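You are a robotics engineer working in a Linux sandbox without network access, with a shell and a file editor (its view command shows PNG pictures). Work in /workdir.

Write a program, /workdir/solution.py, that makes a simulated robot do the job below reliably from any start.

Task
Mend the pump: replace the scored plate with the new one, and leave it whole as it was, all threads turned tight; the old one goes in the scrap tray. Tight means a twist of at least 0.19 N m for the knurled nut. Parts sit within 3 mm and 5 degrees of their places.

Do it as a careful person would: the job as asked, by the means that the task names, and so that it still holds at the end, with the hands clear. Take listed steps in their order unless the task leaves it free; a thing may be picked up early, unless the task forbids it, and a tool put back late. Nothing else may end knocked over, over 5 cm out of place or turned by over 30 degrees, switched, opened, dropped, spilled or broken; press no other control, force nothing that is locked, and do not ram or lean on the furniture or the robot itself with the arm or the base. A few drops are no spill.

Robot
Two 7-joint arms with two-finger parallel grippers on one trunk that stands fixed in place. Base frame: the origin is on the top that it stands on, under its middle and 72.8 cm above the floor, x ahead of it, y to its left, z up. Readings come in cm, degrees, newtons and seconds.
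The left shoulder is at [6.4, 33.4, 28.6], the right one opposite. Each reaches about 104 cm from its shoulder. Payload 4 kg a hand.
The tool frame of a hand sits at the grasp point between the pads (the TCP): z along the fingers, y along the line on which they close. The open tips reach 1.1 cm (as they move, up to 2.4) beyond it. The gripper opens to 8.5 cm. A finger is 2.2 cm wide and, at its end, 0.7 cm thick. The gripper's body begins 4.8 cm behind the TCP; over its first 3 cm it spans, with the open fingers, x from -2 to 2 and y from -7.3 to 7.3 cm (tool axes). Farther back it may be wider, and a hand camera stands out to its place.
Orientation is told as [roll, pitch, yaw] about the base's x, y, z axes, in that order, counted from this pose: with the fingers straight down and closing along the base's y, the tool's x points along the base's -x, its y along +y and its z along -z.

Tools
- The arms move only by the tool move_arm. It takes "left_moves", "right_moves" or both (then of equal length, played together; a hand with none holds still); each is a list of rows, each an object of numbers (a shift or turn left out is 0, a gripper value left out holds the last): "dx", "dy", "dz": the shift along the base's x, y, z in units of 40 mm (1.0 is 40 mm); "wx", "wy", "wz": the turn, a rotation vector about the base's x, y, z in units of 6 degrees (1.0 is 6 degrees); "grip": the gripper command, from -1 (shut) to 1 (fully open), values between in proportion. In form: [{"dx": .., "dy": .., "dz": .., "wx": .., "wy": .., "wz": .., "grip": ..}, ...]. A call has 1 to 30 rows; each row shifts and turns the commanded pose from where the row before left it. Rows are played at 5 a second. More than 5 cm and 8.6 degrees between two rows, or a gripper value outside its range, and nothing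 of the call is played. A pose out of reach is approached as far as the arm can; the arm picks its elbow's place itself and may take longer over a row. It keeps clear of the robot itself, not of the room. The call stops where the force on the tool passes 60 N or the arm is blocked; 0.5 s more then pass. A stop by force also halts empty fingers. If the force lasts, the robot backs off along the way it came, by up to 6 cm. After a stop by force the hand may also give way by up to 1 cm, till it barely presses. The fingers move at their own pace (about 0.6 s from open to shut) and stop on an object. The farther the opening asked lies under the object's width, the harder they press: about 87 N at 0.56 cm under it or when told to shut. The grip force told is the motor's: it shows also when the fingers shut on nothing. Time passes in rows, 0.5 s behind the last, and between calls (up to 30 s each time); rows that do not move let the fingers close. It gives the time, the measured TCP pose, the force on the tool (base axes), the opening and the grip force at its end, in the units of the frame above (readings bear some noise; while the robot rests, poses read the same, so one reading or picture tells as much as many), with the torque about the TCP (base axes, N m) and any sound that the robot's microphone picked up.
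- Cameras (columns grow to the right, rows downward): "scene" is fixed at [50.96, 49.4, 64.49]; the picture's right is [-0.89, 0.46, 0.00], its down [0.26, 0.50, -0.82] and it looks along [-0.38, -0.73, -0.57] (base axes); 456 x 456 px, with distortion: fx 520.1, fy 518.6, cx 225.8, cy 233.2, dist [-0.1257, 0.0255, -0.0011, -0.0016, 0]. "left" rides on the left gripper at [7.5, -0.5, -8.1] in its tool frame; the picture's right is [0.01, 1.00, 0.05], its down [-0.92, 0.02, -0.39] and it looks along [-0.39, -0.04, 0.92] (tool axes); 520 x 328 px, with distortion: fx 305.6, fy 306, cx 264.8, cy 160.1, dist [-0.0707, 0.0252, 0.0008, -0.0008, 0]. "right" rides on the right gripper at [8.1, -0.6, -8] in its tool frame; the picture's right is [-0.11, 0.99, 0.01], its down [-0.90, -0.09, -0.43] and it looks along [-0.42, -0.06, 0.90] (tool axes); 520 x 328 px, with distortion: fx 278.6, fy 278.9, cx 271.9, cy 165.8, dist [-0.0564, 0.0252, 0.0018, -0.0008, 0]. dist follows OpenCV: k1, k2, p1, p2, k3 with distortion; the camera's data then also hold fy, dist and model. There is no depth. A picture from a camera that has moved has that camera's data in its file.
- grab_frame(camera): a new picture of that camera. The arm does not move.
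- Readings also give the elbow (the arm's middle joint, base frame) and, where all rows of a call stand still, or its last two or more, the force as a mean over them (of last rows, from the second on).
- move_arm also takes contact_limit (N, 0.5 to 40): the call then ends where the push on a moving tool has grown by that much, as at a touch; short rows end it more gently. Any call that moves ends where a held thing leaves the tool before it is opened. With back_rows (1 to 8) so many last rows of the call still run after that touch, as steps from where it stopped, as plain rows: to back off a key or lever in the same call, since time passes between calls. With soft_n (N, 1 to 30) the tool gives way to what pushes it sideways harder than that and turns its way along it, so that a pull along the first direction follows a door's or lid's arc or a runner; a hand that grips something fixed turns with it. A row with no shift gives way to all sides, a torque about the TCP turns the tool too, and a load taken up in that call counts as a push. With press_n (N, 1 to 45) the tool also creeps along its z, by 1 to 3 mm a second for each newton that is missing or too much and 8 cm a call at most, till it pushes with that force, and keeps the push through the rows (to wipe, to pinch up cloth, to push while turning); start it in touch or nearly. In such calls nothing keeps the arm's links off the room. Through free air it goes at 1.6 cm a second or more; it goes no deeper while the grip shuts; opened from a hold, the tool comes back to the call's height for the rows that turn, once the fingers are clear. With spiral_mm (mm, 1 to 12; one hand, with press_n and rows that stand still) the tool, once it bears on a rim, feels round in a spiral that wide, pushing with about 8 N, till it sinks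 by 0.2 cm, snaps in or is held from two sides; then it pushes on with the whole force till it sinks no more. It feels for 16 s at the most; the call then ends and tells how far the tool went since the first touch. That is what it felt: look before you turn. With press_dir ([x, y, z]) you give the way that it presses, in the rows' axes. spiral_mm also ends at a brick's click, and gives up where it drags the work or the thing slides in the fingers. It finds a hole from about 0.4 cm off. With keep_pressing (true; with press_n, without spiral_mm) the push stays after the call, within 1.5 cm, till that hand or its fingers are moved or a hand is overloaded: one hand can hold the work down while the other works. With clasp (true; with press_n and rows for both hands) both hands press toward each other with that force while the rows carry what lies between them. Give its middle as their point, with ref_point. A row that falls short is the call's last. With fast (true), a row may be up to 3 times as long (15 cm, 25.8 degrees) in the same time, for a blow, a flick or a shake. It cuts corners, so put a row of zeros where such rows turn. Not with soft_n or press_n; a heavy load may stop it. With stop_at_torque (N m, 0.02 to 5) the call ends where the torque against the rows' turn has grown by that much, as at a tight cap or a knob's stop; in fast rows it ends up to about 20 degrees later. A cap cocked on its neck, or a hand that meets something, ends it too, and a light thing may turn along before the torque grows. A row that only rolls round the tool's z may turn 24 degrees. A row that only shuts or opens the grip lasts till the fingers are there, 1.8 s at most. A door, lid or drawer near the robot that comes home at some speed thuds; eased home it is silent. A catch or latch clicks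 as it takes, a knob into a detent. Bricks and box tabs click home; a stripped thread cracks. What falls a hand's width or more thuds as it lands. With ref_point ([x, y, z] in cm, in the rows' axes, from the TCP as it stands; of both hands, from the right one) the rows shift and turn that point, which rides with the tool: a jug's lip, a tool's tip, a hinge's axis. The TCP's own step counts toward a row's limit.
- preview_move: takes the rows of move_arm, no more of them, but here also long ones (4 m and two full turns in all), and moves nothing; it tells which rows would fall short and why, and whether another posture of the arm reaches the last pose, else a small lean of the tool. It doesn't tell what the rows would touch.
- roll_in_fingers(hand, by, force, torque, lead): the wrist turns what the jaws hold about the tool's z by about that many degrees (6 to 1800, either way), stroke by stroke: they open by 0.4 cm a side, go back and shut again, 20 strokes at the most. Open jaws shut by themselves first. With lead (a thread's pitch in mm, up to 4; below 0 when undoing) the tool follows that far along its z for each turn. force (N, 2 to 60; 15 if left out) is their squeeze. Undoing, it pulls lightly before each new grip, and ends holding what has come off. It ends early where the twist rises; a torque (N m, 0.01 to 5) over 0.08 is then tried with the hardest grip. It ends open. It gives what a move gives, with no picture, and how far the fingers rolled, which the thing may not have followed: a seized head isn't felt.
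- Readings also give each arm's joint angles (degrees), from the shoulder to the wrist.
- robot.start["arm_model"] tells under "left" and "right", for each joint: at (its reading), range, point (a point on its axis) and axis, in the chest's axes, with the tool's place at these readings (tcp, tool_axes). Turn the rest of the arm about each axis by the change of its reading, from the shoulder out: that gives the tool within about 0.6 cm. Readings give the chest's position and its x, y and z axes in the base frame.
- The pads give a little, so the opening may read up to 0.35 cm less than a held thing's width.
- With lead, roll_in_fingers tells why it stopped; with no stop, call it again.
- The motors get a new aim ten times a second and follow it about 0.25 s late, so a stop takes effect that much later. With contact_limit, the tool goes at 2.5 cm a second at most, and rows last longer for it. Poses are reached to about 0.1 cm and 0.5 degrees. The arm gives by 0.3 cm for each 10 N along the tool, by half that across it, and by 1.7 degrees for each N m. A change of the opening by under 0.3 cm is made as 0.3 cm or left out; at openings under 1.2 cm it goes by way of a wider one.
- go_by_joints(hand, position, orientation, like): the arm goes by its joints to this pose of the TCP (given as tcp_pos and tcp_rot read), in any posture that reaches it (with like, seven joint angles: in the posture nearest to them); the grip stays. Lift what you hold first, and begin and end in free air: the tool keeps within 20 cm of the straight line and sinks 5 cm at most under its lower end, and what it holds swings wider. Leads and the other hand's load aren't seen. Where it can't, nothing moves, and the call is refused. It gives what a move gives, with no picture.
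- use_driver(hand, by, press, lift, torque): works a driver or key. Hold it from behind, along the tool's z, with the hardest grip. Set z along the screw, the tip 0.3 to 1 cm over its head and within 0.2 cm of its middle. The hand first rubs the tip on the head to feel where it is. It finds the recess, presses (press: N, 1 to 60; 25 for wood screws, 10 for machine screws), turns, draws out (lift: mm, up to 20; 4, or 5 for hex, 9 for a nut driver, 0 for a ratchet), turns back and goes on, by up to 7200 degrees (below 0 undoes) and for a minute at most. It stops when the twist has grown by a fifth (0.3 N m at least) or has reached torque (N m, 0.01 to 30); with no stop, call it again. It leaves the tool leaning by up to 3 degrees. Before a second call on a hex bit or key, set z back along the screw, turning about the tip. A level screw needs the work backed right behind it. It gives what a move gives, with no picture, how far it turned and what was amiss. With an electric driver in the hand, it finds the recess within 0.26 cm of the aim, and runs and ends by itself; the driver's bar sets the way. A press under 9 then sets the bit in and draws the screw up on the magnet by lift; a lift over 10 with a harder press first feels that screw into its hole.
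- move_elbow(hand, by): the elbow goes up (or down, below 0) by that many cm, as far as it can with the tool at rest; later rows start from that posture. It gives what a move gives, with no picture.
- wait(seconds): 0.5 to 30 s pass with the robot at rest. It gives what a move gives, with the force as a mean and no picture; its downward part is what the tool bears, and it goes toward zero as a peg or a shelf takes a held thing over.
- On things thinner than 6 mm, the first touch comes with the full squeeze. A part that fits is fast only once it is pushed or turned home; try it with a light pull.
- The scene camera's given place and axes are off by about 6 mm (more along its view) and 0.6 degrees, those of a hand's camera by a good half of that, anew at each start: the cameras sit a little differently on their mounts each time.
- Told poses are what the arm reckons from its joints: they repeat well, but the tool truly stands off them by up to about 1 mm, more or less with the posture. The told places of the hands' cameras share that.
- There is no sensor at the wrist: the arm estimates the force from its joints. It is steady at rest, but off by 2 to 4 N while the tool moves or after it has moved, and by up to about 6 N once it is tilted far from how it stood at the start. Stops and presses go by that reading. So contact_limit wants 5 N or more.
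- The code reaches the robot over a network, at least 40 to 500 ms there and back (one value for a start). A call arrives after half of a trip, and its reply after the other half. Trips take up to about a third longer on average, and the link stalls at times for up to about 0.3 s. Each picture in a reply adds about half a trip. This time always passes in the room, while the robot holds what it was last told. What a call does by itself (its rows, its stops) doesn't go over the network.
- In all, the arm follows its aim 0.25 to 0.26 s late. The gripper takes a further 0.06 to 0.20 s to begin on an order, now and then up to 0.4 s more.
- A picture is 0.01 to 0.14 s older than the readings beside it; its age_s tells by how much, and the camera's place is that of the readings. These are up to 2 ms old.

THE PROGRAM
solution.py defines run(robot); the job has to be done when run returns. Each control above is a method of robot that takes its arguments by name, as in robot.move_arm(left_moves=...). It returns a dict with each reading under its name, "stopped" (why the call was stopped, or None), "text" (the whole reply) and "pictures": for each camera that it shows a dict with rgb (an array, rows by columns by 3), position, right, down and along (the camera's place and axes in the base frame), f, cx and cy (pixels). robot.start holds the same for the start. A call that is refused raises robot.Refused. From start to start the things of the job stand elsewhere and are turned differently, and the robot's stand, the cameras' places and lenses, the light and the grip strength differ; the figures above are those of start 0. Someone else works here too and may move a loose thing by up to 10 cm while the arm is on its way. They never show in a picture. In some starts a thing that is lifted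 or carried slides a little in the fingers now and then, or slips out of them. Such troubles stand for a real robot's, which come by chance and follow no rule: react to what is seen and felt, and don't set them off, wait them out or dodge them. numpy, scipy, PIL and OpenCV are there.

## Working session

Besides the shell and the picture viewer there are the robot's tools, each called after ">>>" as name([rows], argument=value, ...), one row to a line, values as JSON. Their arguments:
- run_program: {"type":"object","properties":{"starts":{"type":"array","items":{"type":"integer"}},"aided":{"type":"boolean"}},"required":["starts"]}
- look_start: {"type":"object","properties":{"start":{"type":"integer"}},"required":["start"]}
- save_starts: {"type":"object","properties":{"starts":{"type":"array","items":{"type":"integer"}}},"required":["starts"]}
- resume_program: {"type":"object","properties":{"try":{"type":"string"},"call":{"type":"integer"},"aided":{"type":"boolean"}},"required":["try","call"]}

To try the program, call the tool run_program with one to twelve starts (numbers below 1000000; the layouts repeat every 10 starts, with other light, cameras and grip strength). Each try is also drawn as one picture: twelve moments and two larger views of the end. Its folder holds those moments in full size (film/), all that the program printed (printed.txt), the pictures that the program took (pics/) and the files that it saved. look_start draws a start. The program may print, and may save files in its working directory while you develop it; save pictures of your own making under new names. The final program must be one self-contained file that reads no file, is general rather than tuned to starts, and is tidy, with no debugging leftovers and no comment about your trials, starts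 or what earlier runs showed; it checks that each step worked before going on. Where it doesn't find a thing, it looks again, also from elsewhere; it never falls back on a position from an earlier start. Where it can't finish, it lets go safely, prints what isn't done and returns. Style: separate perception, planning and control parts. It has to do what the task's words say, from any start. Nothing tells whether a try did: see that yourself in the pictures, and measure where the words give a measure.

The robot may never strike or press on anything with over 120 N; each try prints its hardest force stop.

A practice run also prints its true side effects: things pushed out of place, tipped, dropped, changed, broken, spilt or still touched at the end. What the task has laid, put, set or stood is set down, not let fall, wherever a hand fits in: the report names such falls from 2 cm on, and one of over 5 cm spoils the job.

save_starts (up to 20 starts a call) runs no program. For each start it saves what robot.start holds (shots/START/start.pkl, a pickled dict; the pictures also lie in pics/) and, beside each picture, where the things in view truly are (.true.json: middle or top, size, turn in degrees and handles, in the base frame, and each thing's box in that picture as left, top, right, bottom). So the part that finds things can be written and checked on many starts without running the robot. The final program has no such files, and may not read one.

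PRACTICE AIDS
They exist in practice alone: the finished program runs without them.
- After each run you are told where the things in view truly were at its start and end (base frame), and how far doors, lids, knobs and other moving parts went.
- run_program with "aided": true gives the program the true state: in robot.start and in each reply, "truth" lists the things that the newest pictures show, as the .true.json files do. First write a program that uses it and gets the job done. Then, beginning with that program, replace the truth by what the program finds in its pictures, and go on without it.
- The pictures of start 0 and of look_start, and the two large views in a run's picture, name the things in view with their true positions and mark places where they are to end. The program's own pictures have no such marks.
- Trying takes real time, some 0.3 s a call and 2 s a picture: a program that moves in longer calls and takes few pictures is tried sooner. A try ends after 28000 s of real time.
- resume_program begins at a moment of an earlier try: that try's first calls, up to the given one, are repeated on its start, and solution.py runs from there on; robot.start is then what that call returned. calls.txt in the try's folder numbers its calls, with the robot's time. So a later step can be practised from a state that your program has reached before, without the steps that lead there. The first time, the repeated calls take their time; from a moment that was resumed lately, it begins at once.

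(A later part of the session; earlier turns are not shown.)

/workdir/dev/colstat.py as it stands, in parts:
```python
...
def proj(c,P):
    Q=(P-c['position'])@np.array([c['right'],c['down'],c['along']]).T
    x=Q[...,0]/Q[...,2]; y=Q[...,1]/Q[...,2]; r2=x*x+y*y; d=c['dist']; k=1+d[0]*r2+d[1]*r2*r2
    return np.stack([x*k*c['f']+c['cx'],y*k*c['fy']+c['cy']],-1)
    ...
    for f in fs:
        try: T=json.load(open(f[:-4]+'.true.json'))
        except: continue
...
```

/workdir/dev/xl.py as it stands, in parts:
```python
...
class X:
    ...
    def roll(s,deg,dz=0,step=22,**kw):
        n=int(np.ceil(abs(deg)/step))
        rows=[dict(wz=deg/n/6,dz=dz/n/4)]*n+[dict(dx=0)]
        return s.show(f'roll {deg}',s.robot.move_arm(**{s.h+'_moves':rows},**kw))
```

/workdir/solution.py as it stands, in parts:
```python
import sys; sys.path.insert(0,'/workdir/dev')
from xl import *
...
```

```bash
mkdir -p /workdir/src; cd /workdir; cat > src/p0_base.py <<'EOF'
"""Mend the gear pump: strip it, scrap the scored plate, and rebuild it round the new one.

The file has five parts: the shapes of the things, perception, planning, control, and the job.
Lengths are in cm and angles in degrees. A pose is a 4 x 4 matrix, in the base frame unless said
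otherwise. A grasp is the tool's pose in the frame of the thing that it holds.
"""
import itertools
from dataclasses import dataclass, field, replace
from functools import cached_property

import cv2
import numpy as np
from scipy import ndimage
from scipy.spatial.transform import Rotation


# ======================================================================================
# Geometry
# ======================================================================================

FINGERS_DOWN = np.diag([1.0, -1.0, -1.0, 1.0])  # the tool upright, its camera toward +x


def shift(x=0.0, y=0.0, z=0.0):
    """A translation; arrays give a stack of them."""
    offset = np.stack(np.broadcast_arrays(x, y, z), -1)
    pose = np.tile(np.eye(4), offset.shape[:-1] + (1, 1))
    pose[..., :3, 3] = offset
    return pose


def turn(x=0.0, y=0.0, z=0.0):
    """The rotation with this rotation vector; arrays give a stack of them."""
    vector = np.stack(np.broadcast_arrays(x, y, z), -1)
    pose = np.tile(np.eye(4), vector.shape[:-1] + (1, 1))
    matrices = Rotation.from_rotvec(vector.reshape(-1, 3), degrees=True).as_matrix()
    pose[..., :3, :3] = matrices.reshape(vector.shape[:-1] + (3, 3))
    return pose


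def frame(axes, origin):
    pose = shift(*origin)
    pose[:3, :3] = axes
    return pose


def inverse(pose):
    return np.linalg.inv(pose)


def apply(pose, points):
    """The points as the pose, or each of a stack of poses, places them."""
    return points @ np.swapaxes(pose[..., :3, :3], -1, -2) + pose[..., None, :3, 3]


def nudged(pose, change):
    """The pose shifted and turned by six values in its own axes."""
    return pose @ shift(*change[:3]) @ turn(*change[3:6])


def rotation_between(start, end):
    return Rotation.from_matrix(end[:3, :3] @ start[:3, :3].T).as_rotvec(degrees=True)


def difference(start, end):
    """How far two poses lie apart, and by what angle."""
    return length(end[:3, 3] - start[:3, 3]), length(rotation_between(start, end))


def length(vectors):
    return np.linalg.norm(vectors, axis=-1)


def unit(vectors):
    return vectors / np.maximum(length(vectors), 1e-9)[..., None]


def direction(angles):
    return np.stack([np.cos(np.radians(angles)), np.sin(np.radians(angles))], -1)


def bearing(vectors):
    return np.degrees(np.arctan2(vectors[..., 1], vectors[..., 0]))


def wrapped(angles):
    return (angles + 180) % 360 - 180


def heading(pose):
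    """The turn about the vertical that is left when the pose is set upright."""
    return np.degrees(np.arctan2(pose[..., 1, 0] - pose[..., 0, 1], pose[..., 0, 0] + pose[..., 1, 1]))


def tilt(pose):
    return np.degrees(np.arccos(np.clip(pose[..., 2, 2], -1, 1)))


def at_height(points, z):
    return np.concatenate([points, np.broadcast_to(z, points.shape[:-1])[..., None]], -1)


def lattice(xs, ys):
    return np.stack(np.meshgrid(xs, ys, indexing="ij"), -1)


def disc_of_points(radius, step):
    """Lattice points within the radius, the nearest to the middle first."""
    ticks = np.arange(-(radius // step), radius // step + 1) * step
    points = lattice(ticks, ticks).reshape(-1, 2)
    points = points[length(points) <= radius + 1e-6]
    return points[np.argsort(length(points), kind="stable")]


EOF
cat > src/p1_shapes.py <<'EOF'
# ======================================================================================
# Shapes
# ======================================================================================

@dataclass
class Prism:
    """An upright prism over a convex outline. Without a colour it is a hole."""
    outline: np.ndarray
    low: float
    high: float
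    colour: str = None
    radius: float = 0.0  # of a cylinder
    bevel: float = 0.0  # of a cylinder's upper rim

    @cached_property
    def middle(self):
        return self.outline.mean(0)

    @cached_property
    def sides(self):
        return np.roll(self.outline, -1, 0) - self.outline

    @cached_property
    def corners(self):
        return np.vstack([at_height(self.outline, z) for z in (self.low, self.high)])

    def moved(self, x=0.0, z=0.0, scale=1.0):
        return Prism((self.outline + [x, 0]) * scale, (self.low + z) * scale, (self.high + z) * scale,
                     self.colour, self.radius * scale, self.bevel * scale)

    def contains(self, points, margin):
        offset = points[:, :2] - self.middle
        extent = length(self.outline - self.middle).max() + margin
        inside = ((points[:, 2] > self.low - margin) & (points[:, 2] < self.high + margin)
                  & (offset[:, 0] ** 2 + offset[:, 1] ** 2 < extent ** 2))
        if not self.radius:
            outward = unit(self.sides[:, ::-1] * [1, -1])
            limits = (outward * self.outline).sum(1) + margin
            inside[inside] = (points[inside, :2] @ outward.T < limits).all(1)
        return inside

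    def edges(self, spacing):
        """Points on its edges, and the way that the edge runs at each."""
        if self.radius:
            angles = np.linspace(0, 360, max(16, int(2 * np.pi * self.radius / spacing)), endpoint=False)
            rims = [self.middle + direction(angles) * r for r in (self.radius, self.radius - self.bevel)]
            along = direction(angles + 90)
            upright = np.zeros((0, 3))
        else:
            counts = np.maximum(length(self.sides) / spacing, 2).astype(int)
            rims = [np.vstack([corner + np.outer((np.arange(n) + 0.5) / n, side)
                               for corner, side, n in zip(self.outline, self.sides, counts)])] * 2
            along = np.repeat(unit(self.sides), counts, 0)
            sharp = (unit(self.sides) * np.roll(unit(self.sides), 1, 0)).sum(1) < 0.7
            upright = self.uprights(self.outline[sharp], spacing)
        points = np.vstack([at_height(rims[0], self.low), at_height(rims[1], self.high), upright])
        return points, np.vstack([at_height(along, 0.0)] * 2 + [np.tile([0.0, 0, 1], (len(upright), 1))])

    def uprights(self, feet, spacing):
        count = int((self.high - self.bevel - self.low) / spacing)
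        levels = self.low + (np.arange(count) + 0.5) * spacing
        return at_height(np.repeat(feet, count, 0), np.tile(levels, len(feet)))

    def limbs(self, eye, spacing):
        """Points on the two lines that bound a cylinder as seen from the eye."""
        toward = eye[:2] - self.middle
        if not self.radius or not self.colour or length(toward) < 3 * self.radius:
            return np.zeros((0, 3))
        half = np.degrees(np.arccos(self.radius / length(toward)))
        feet = self.middle + direction(bearing(toward) + np.array([-half, half])) * self.radius
        return self.uprights(feet, spacing)


def cylinder(diameter, low, high, colour=None, x=0.0, y=0.0, bevel=0.0):
    return Prism(direction(np.arange(0, 360, 30)) * diameter / 2 + [x, y], low, high, colour, diameter / 2, bevel)


def block(long, wide, low, high, colour):
    return Prism(np.array([[1, 1], [-1, 1], [-1, -1], [1, -1]]) * [long / 2, wide / 2], low, high, colour)


def spokes(count, flank, low, high, colour):
    """Teeth or jaws round the z axis. The flank lists (radius, half width), from the root outward."""
    flank = np.array(flank)
    outline = at_height(np.vstack([flank * [1, -1], flank[::-1]]), 0.0)
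    return [Prism(apply(turn(z=360 * k / count), outline)[:, :2], low, high, colour) for k in range(count)]


class Shape:
    """A rigid thing made of prisms, with its origin under its middle."""
    SKIN = 0.02
    SIGHT_STEPS = np.r_[0.06, 0.12, 0.2, np.arange(0.3, 2, 0.2), np.arange(2, 14, 0.45)]

    def __init__(self, prisms):
        self.prisms = prisms
        self.solids = [prism for prism in prisms if prism.colour]
        self.corners = np.vstack([prism.corners for prism in self.solids])
        self.radius = length(self.corners[:, :2]).max()
        self.height = self.corners[:, 2].max()
        self.spacing = 0.35 if self.radius > 4 else 0.2

    def contains(self, points, skin=SKIN):
        flat = points.reshape(-1, 3)
        near = (flat[:, 2] < self.height) & (flat[:, 2] > 0) & (length(flat[:, :2]) < self.radius)
        close = flat[near]
        inside = np.any([prism.contains(close, -skin) for prism in self.solids], 0)
        for prism in self.prisms:
            if not prism.colour:
                inside[inside] = ~prism.contains(close[inside], skin)
        near[near] = inside
        return near.reshape(points.shape[:-1])

    def hides(self, points, eye):
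        rays = points[:, None] + unit(eye - points)[:, None] * self.SIGHT_STEPS[:, None]
        return self.contains(rays).any(1)

    @cached_property
    def edges(self):
        """The prisms' edges, but for those that lie flush in a face or inside the shape."""
        points, along = map(np.vstack, zip(*[prism.edges(self.spacing) for prism in self.prisms]))
        across = np.cross(along, [0, 0, 1])
        filled = sum(self.contains(points + 0.03 * (side * across + [0, 0, up]), 0).astype(int)
                     for side in (-1, 1) for up in (-1, 1))
        crease = (filled % 2 == 1) | (along[:, 2] > 0.5)
        return points[crease], along[crease]

    def edges_from(self, eye):
        limbs = np.vstack([prism.limbs(eye, self.spacing) for prism in self.prisms])
        points = np.vstack([self.edges[0], limbs])
        along = np.vstack([self.edges[1], np.tile([0.0, 0, 1], (len(limbs), 1))])
        shown = ~self.hides(points, eye)
        return points[shown], along[shown]

    @cached_property
    def patches(self):
        """Points well inside the upper faces, and the colour at each."""
        points, colours = [], []
        for prism in self.solids:
            spots = at_height(disc_of_points(self.radius, self.radius / 7), prism.high - 0.05)
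            ring = at_height(direction(np.arange(0, 360, 90)) * self.spacing, 0.0)
            spots = spots[prism.contains(spots, 0) & self.contains(spots[:, None] + ring).all(1)]
            points.append(spots + [0, 0, 0.05])
            colours += [prism.colour] * len(spots)
        return np.vstack(points), np.array(colours)

    @cached_property
    def hull(self):
        """A sparse set of points all round the shape, for clearance checks."""
        points = np.vstack([self.corners, self.edges[0]])
        return points[np.unique(np.round(points / 1.5), axis=0, return_index=True)[1]]


EOF
cat > dev/dims.py <<'EOF'
import numpy as np
D=dict(L=14.0,STUD=5.69,GEAR=1.38,sd=0.76,sh=1.0,st=8.6,sb=0.06,
 bl=18.0,bw=9.4,bh=0.55,bx=7.9,by=3.6,bd=0.9,bt=1.0,ml=13.4,mw=4.2,mt=3.35,pd=0.6,pt=5.0,ph=0.85,
 ww=4.64,wt=0.67,cw=4.91,ct=1.52,cav=3.55,ew=5.18,et=0.57,eh=1.72,eh2=1.72,vw=5.49,vt=1.14,
 gh=1.42,gr=1.12,gm=1.38,go=1.66,gw0=0.15,gw1=0.19,gw2=0.05,hub=1.49,ht=3.14,hb=0.1,sf=1.1,sft=5.52,sfb=0.1,
 nd=2.56,nh=1.52,nb=0.03,ni=0.95,kd=2.44,kh=2.3,ki=1.3,kt=3.14,j0=0.75,j1=1.15,jw=0.26,kb=0.05,ngap=0.07)
def shapes(M,d,scale=1.0):
    g=type('g',(),d); cyl,block,spokes=M.cylinder,M.block,M.spokes
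    def plate(w,t,c,h1,h2=None): return [block(g.L,w,0,t,c)]+[cyl(dia,0,t,x=x) for x,dia in((-g.STUD,g.sh),(g.STUD,g.sh),(-g.GEAR,h1),(g.GEAR,h2 or h1))]
    gear=[cyl(2*g.gr,0,g.gh,'black'),cyl(g.hub,g.gh,g.ht,'grey',bevel=g.hb)]+spokes(10,[(g.gr-.05,g.gw0),(g.gm,g.gw1),(g.go,g.gw2)],0,g.gh,'black')
    P={'pump base':[block(g.bl,g.bw,0,g.bh,'green'),block(g.ml,g.mw,g.bh,g.mt,'green')]+[cyl(g.bd,g.bh,g.bt,'black',a*g.bx,b*g.by) for a in(-1,1) for b in(-1,1)]+[cyl(g.sd,g.mt,g.st,'grey',a*g.STUD,bevel=g.sb) for a in(-1,1)]+[cyl(g.pd,g.mt,g.pt,'grey',a*g.GEAR,bevel=g.sb) for a in(-1,1)],
    'new plate':plate(g.ww,g.wt,'brass',g.ph),'scored plate':plate(g.ww,g.wt,'brown',g.ph),'gear case':plate(g.cw,g.ct,'grey',g.cav),'seal plate':plate(g.ew,g.et,'orange',g.eh,g.eh2),'pump cover':plate(g.vw,g.vt,'green',g.eh,g.eh2),
    'idler gear':gear,'drive gear':gear+[cyl(g.sf,g.ht,g.sft,'grey',bevel=g.sfb)],
    'knurled nut':[cyl(g.nd,0,g.nh,'brass',bevel=g.nb),cyl(g.ni,0,g.nh)],
    'shaft coupling':[cyl(g.kd,0,g.kh,'grey',bevel=g.kb),cyl(g.ki,0,g.kh)]+spokes(3,[(g.j0,g.jw),(g.j1,g.jw)],g.kh,g.kt,'grey')}
    return {k:M.Shape([p.moved(scale=scale) for p in v]) for k,v in P.items()}
EOF
cat > src/p2_see.py <<'EOF'
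# ======================================================================================
# Perception
# ======================================================================================

# Ranges of hue, saturation and brightness, with the bench's grey as white.
COLOURS = {
    "green": ((120, 190), (0.17, 1.0), (0.2, 9)),
    "red": ((-35, 15), (0.45, 1.0), (0.2, 9)),
    "orange": ((10, 34), (0.5, 1.0), (0.7, 9)),
    "brass": ((20, 62), (0.25, 1.0), (0.5, 9)),
    "brown": ((8, 45), (0.25, 1.0), (0.1, 1.5)),
    "black": ((-60, 300), (0.0, 1.0), (0.0, 0.6)),
    "grey": ((-60, 300), (0.0, 0.22), (0.45, 9)),
}
SLANTS = 8  # classes of edge direction


def fingertip(opening):
    """How far the fingertips reach beyond the TCP at this opening."""
    return 1.1 + 0.922 * (np.sqrt(5.71 ** 2 - (opening / 2 - 0.49) ** 2) - 4.3)


def finger_corners(opening):
    """The corners of one finger and its links in the tool's frame; the other is its mirror image."""
    inner, tip = opening / 2, fingertip(opening)
    side = [(1.1, inner, tip), (1.1, inner + 0.7, tip), (1.1, inner + 1.2, tip - 2.0), (1.1, inner, tip - 3.8),
            (1.4, inner + 2.2, tip - 3.8), (1.6, inner + 3.1, tip - 5.0), (2.0, 7.0, -6.5), (2.0, 0.0, -4.8)]
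    return np.vstack([side, np.array(side) * [-1, 1, 1]])


def white_of(pictures):
    """The colour that grey takes in a camera; bench, floor and walls are mostly grey."""
    pixels = np.vstack([picture["rgb"][::4, ::4].reshape(-1, 3) for picture in pictures]) + 1.0
    pixels = pixels[(pixels.min(1) > 50) & (pixels.max(1) < 250)]
    return np.median(pixels / pixels.mean(1, keepdims=True), 0) * np.median(pixels.mean(1))


class View:
    """One picture with its camera. A hand's view also knows what its fingers cover."""

    def __init__(self, picture, white, correction=np.eye(4), tool=None, opening=0.0):
        self.picture, self.white = picture, white
        axes = np.column_stack([picture[key] for key in ("right", "down", "along")])
        self.pose = frame(axes, picture["position"]) @ correction
        self.clear = np.zeros(picture["rgb"].shape[:2], np.uint8)
        self.clear[3:-3, 3:-3] = 1
        if tool is not None:
            self.cover_fingers(tool, opening)

    def cover_fingers(self, tool, opening):
        corners = finger_corners(opening)
        behind = fingertip(opening) - corners[:, 2]
        for side, piece in itertools.product((1, -1), (behind < 3.9, behind > 3.7)):
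            seen = apply(inverse(self.pose) @ tool, corners[piece] * [1, side, 1])
            pixels = seen[:, :2] / seen[:, 2:] * self.picture["f"] + [self.picture["cx"], self.picture["cy"]]
            outline = cv2.convexHull(pixels.astype(np.int32))
            cv2.fillConvexPoly(self.clear, outline, 0)
            cv2.polylines(self.clear, [outline], True, 0, 9)

    @property
    def eye(self):
        return self.pose[:3, 3]

    @cached_property
    def image(self):
        return ((self.picture["rgb"] + 1.0) / self.white).astype(np.float32)

    @cached_property
    def gradients(self):
        """The three channels' gradients along the columns, and along the rows."""
        tones = cv2.GaussianBlur(np.log(self.image + 0.25), (0, 0), 0.7)
        return [cv2.Sobel(tones, -1, dx, 1 - dx) / 8 for dx in (1, 0)]

    @cached_property
    def grain(self):
        """The gradient below which nothing counts as an edge."""
        return max(0.012, 3.0 * np.median(length(self.gradients[0][::3, ::3])))

    @cached_property
    def colours(self):
        hue, saturation, value = cv2.split(cv2.cvtColor(cv2.blur(self.image, (3, 3)), cv2.COLOR_RGB2HSV))
        channels = (hue + 60) % 360 - 60, saturation, value
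        return {name: np.all([(low <= c) & (c <= high) for c, (low, high) in zip(channels, ranges)], 0)
                for name, ranges in COLOURS.items()}

    def project(self, points, pose=None):
        pose = self.pose if pose is None else pose
        seen = (points - pose[:3, 3]) @ pose[:3, :3]
        depth = np.maximum(seen[..., 2], 1e-3)
        x, y = np.clip(seen[..., 0] / depth, -2, 2), np.clip(seen[..., 1] / depth, -2, 2)
        k1, k2, p1, p2, k3 = self.picture.get("dist", np.zeros(5))
        r2 = np.minimum(x * x + y * y, 2.5)
        radial = 1 + r2 * (k1 + r2 * (k2 + r2 * k3))
        x, y = (x * radial + 2 * p1 * x * y + p2 * (r2 + 2 * x * x),
                y * radial + 2 * p2 * x * y + p1 * (r2 + 2 * y * y))
        return np.stack([x * self.picture["f"] + self.picture["cx"],
                         y * self.picture.get("fy", self.picture["f"]) + self.picture["cy"]], -1)

    def cells(self, points):
        """The rows and columns where points show; outside the picture, its border, which isn't clear."""
        pixels = np.clip(self.project(points) + 0.5, 0, np.array(self.clear.shape[::-1]) - 1).astype(int)
        return pixels[..., 1], pixels[..., 0]

    def sees(self, points, things=()):
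        """Which points are in the picture, and behind neither the fingers nor one of the things."""
        shown = self.clear[self.cells(points)] > 0
        for thing in things:
            local = apply(inverse(thing.pose), np.vstack([self.eye, points[shown]]))
            shown[shown] = ~thing.shape.hides(local[1:], local[0])
        return shown

    def edges_of(self, shape, pose, around=()):
        """The shape's edges that show here, as pairs of close points in the shape's frame."""
        points, along = shape.edges_from(apply(inverse(pose), self.eye[None])[0])
        shown = self.sees(apply(pose, points), around)
        return np.stack([points, points + 0.02 * along], 1)[shown]

    def edge_offsets(self, pixels, normals, reach):
        """How far along each normal the likeliest edge of the picture lies; NaN where there is none."""
        if not len(pixels):
            return np.zeros(0)
        steps = np.arange(-reach - 0.5, reach + 0.6, 0.5)
        at = (pixels[:, None] + normals[:, None] * steps[:, None]).astype(np.float32)
        gx, gy = (cv2.remap(gradient, at, None, cv2.INTER_CUBIC) for gradient in self.gradients)
        nx, ny = normals.T[:, :, None, None]
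        across, along = length(gx * nx + gy * ny), length(gy * nx - gx * ny)
        before, here, after = across[:, :-2], across[:, 1:-1], across[:, 2:]
        peak = (here >= before) & (here > after) & (here > self.grain) & (here > 1.7 * along[:, 1:-1])
        merit = peak * np.sqrt(np.minimum(here, 8 * self.grain)) * np.exp(-(steps[1:-1] / reach) ** 2)
        best = np.arange(len(pixels)), merit.argmax(1)
        bend = np.maximum(2 * here[best] - before[best] - after[best], 1e-9)
        return np.where(peak[best], steps[1:-1][best[1]] + 0.25 * (after[best] - before[best]) / bend, np.nan)


def normals_of(pixel_pairs):
    return unit(pixel_pairs[:, 1] - pixel_pairs[:, 0])[:, ::-1] * [1, -1]


def align(views, predict, spread, reaches):
    """Find the values that lay predicted edges on the pictures' edges.

    predict(values) gives the edges in each view as pairs of pixels. The spread tells how far
    each value may plausibly be from zero. Also gives how far each edge then lies off.
    """
    spread = np.array(spread, float)
    basis = np.diag(spread)[spread > 0]
    state = np.zeros(len(basis))
    for reach in reaches:
        pairs = predict(state @ basis)
        offsets = np.concatenate([view.edge_offsets(p[:, 0], normals_of(p), reach) for view, p in zip(views, pairs)])
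        pairs = np.vstack(pairs)
        moves = [np.vstack(predict(state @ basis + 0.01 * axis))[:, 0] - pairs[:, 0] for axis in basis]
        jacobian = 100 * np.einsum("knd,nd->nk", moves, normals_of(pairs))
        found, offsets = np.isfinite(offsets), np.nan_to_num(offsets)
        step = np.zeros(len(basis))
        for width in (1.0, 0.6, 0.4, 0.4):
            weighted = jacobian.T * found / (1 + ((offsets - jacobian @ step) / (width * reach)) ** 2) ** 2
            stiffness = 0.5 * reach ** 2
            step = np.linalg.solve(weighted @ jacobian + stiffness * np.eye(len(basis)),
                                   weighted @ offsets - stiffness * state)
        state = state + step
    return state @ basis, np.where(found, np.abs(offsets - jacobian @ step), np.inf)


def support_of(misses):
    """The share of edges that the pictures bear out; it stays low where only few are in sight."""
    return np.exp(-(misses / 1.2) ** 2).sum() / (len(misses) + 8)


def fit(shape, pose, views, spread, around=(), reaches=(5, 3, 2, 1.5)):
    """Refine the pose of a shape in the views. Gives the pose and its support."""
    for stage in (reaches[:-2], reaches[-2:]):
        edges = [view.edges_of(shape, pose, around) for view in views]

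        def predict(change):
            return [view.project(apply(nudged(pose, change), e)) for view, e in zip(views, edges)]

        change, misses = align(views, predict, spread, stage)
        pose = nudged(pose, change)
    return pose, support_of(misses)


EOF
cat > dev/build.py <<'EOF'
import glob,os,sys,importlib
def build():
    s=''.join(open(f).read() for f in sorted(glob.glob('/workdir/src/p*.py'))).rstrip()+'\n'
    if not os.path.exists('/workdir/dev/main.py') or open('/workdir/dev/main.py').read()!=s: open('/workdir/dev/main.py','w').write(s)
build()
EOF
cat > dev/dv.py <<'EOF'
import sys; sys.path.insert(0,'/workdir/dev')
import build, main as M, numpy as np, cv2, json, glob, time, os
from main import *
from types import SimpleNamespace as NS
np.set_printoptions(precision=3,suppress=True,linewidth=170)
def pic(f):
    c=json.load(open(f[:-4]+'.json')); c['rgb']=cv2.imread(f)[...,::-1].copy(); return c
def truth(f):
    try: return json.load(open(f[:-4]+'.true.json')) or []
    except FileNotFoundError: return []
def tpose(t,h=None):
    return shift(*t['centre'][:2],t['centre'][2]-(h or t['size'][2])/2)@turn(z=t['yaw'])
def draw(view,items,around=(),sc=2,label=''):
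    im=cv2.resize(view.picture['rgb'][...,::-1],None,fx=sc,fy=sc,interpolation=cv2.INTER_CUBIC).copy()
    cs,_=cv2.findContours(view.clear,cv2.RETR_LIST,cv2.CHAIN_APPROX_SIMPLE); cv2.drawContours(im,[(c*sc).astype(np.int32) for c in cs],-1,(255,128,0),1)
    for shape,pose in items:
        e=view.edges_of(shape,pose,[t for t in around if t.shape is not shape])
        if not len(e): continue
        p=view.project(apply(pose,e)); o=view.edge_offsets(p[:,0],normals_of(p),1.5)
        for (u,v),d in zip(p[:,0],o): cv2.circle(im,(int((u+.5)*sc*16-8),int((v+.5)*sc*16-8)),12,(0,255,0) if abs(d)<0.8 else (0,0,255),-1,cv2.LINE_AA,4)
    cv2.putText(im,label,(3,16),0,0.6,(0,255,255),1); return im
def crop(im,view,shape,pose,sc=2,size=480):
    p=view.project(apply(pose,shape.corners))*sc; c=(p.min(0)+p.max(0))/2; r=int(min(400,(p.max(0)-p.min(0)).max()/2*1.2+5))
    return cv2.resize(cv2.getRectSubPix(im,(2*r,2*r),tuple(map(float,np.clip(c,0,np.array(im.shape[1::-1])-1)))),(size,size),interpolation=cv2.INTER_AREA)
def mont(ims,cols,out='/workdir/dev/a.png'):
    H=max(i.shape[0] for i in ims); W=max(i.shape[1] for i in ims); rows=-(-len(ims)//cols); A=np.zeros((rows*H,cols*W,3),np.uint8)
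    for k,im in enumerate(ims):
        r,c=divmod(k,cols); A[r*H:r*H+im.shape[0],c*W:c*W+im.shape[1]]=im
    cv2.imwrite(out,A)
EOF
cat > dev/t1.py <<'EOF'
from dv import *
import dims,pickle,xl
S=dims.shapes(M,dims.D,1.05)
fs=sorted(glob.glob('runs/006_start0/pics/*.png'))
W=white_of([pic(f) for f in fs])
st=pickle.load(open('shots/0/start.pkl','rb')); X=inverse(View(st['pictures']['left'],W).pose)@frame(xl.Rof(st['left_tcp_rot']),st['left_tcp_pos'])
ims=[]
for n,name,w in ((164,'shaft coupling',4),(302,'shaft coupling',3.5),(302,'idler gear',3.5),(327,'idler gear',3.5),(327,'drive gear',3.5),(155,'knurled nut',2.75),(254,'pump cover',7),(278,'seal plate',7),(311,'gear case',3),(311,'pump base',3),(329,'new plate',3.5),(237,'pump base',7)):
    f=f'runs/006_start0/pics/{n}_left.png'; p=pic(f); v=View(p,W); v=View(p,W,tool=v.pose@X,opening=w)
    T=[NS(name=t['name'],shape=S[t['name']],pose=tpose(t)) for t in truth(f) if t['name'] in S]
    t=[t for t in T if t.name==name][0]; A=[a for a in T if a is not t]; t0=time.time()
    best=max((fit(t.shape,shift(*d)@t.pose,[v],[.3,.3,.3,0,0,3],[NS(shape=a.shape,pose=shift(*d)@a.pose) for a in A]) for d in disc_of_points(.6,.3)),key=lambda r:r[1])
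    d=best[0][:3,3]-t.pose[:3,3]; print(n,name,d,heading(best[0])-heading(t.pose),best[1],(time.time()-t0)/13)
    ims.append(crop(draw(v,[(t.shape,best[0])],[NS(shape=a.shape,pose=shift(*d)@a.pose) for a in A],sc=3),v,t.shape,best[0],3))
mont(ims,4)
EOF
python3 dev/t1.py
```

```text
164 shaft coupling [ 0.07  0.01 -0.34] 0.48496632330933664 0.5242061576326307 0.01162859109731821
302 shaft coupling [0.08 0.07 0.16] 0.4137794179831644 0.5999068936218583 0.01201934080857497
302 idler gear [ 0.02 -0.02  0.33] 0.8817687439997286 0.654140847587617 0.019888877868652344
327 idler gear [ 0.11 -0.    0.34] 1.0633140388917042 0.6014130671351291 0.019455414551955003
327 drive gear [-0.01 -0.01  0.33] 1.0150938773875708 0.7014978451398306 0.025531878838172324
155 knurled nut [-0.01  0.08  0.08] -2.914233206041672e-05 0.32953257275856784 0.007660462306096003
254 pump cover [0.03 0.01 0.31] 0.8097612020196436 0.6304569209430978 0.01388395749605619
278 seal plate [ 0.06 -0.21  0.39] 0.7601474757393305 0.6035079272927362 0.014763758732722355
311 gear case [0.02 0.04 0.28] 0.5295934375770202 0.5105736749364883 0.0190124328319843
311 pump base [-0.15  0.34 -0.09] 0.7814970629853235 0.663066626752284 0.028683258936955378
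329 new plate [ 0.05 -0.08  0.35] 0.7015417562388251 0.6584938683613942 0.015319420741154598
237 pump base [-0.14  0.18 -0.06] 0.7576560979341025 0.6926569912429349 0.029346264325655423
```

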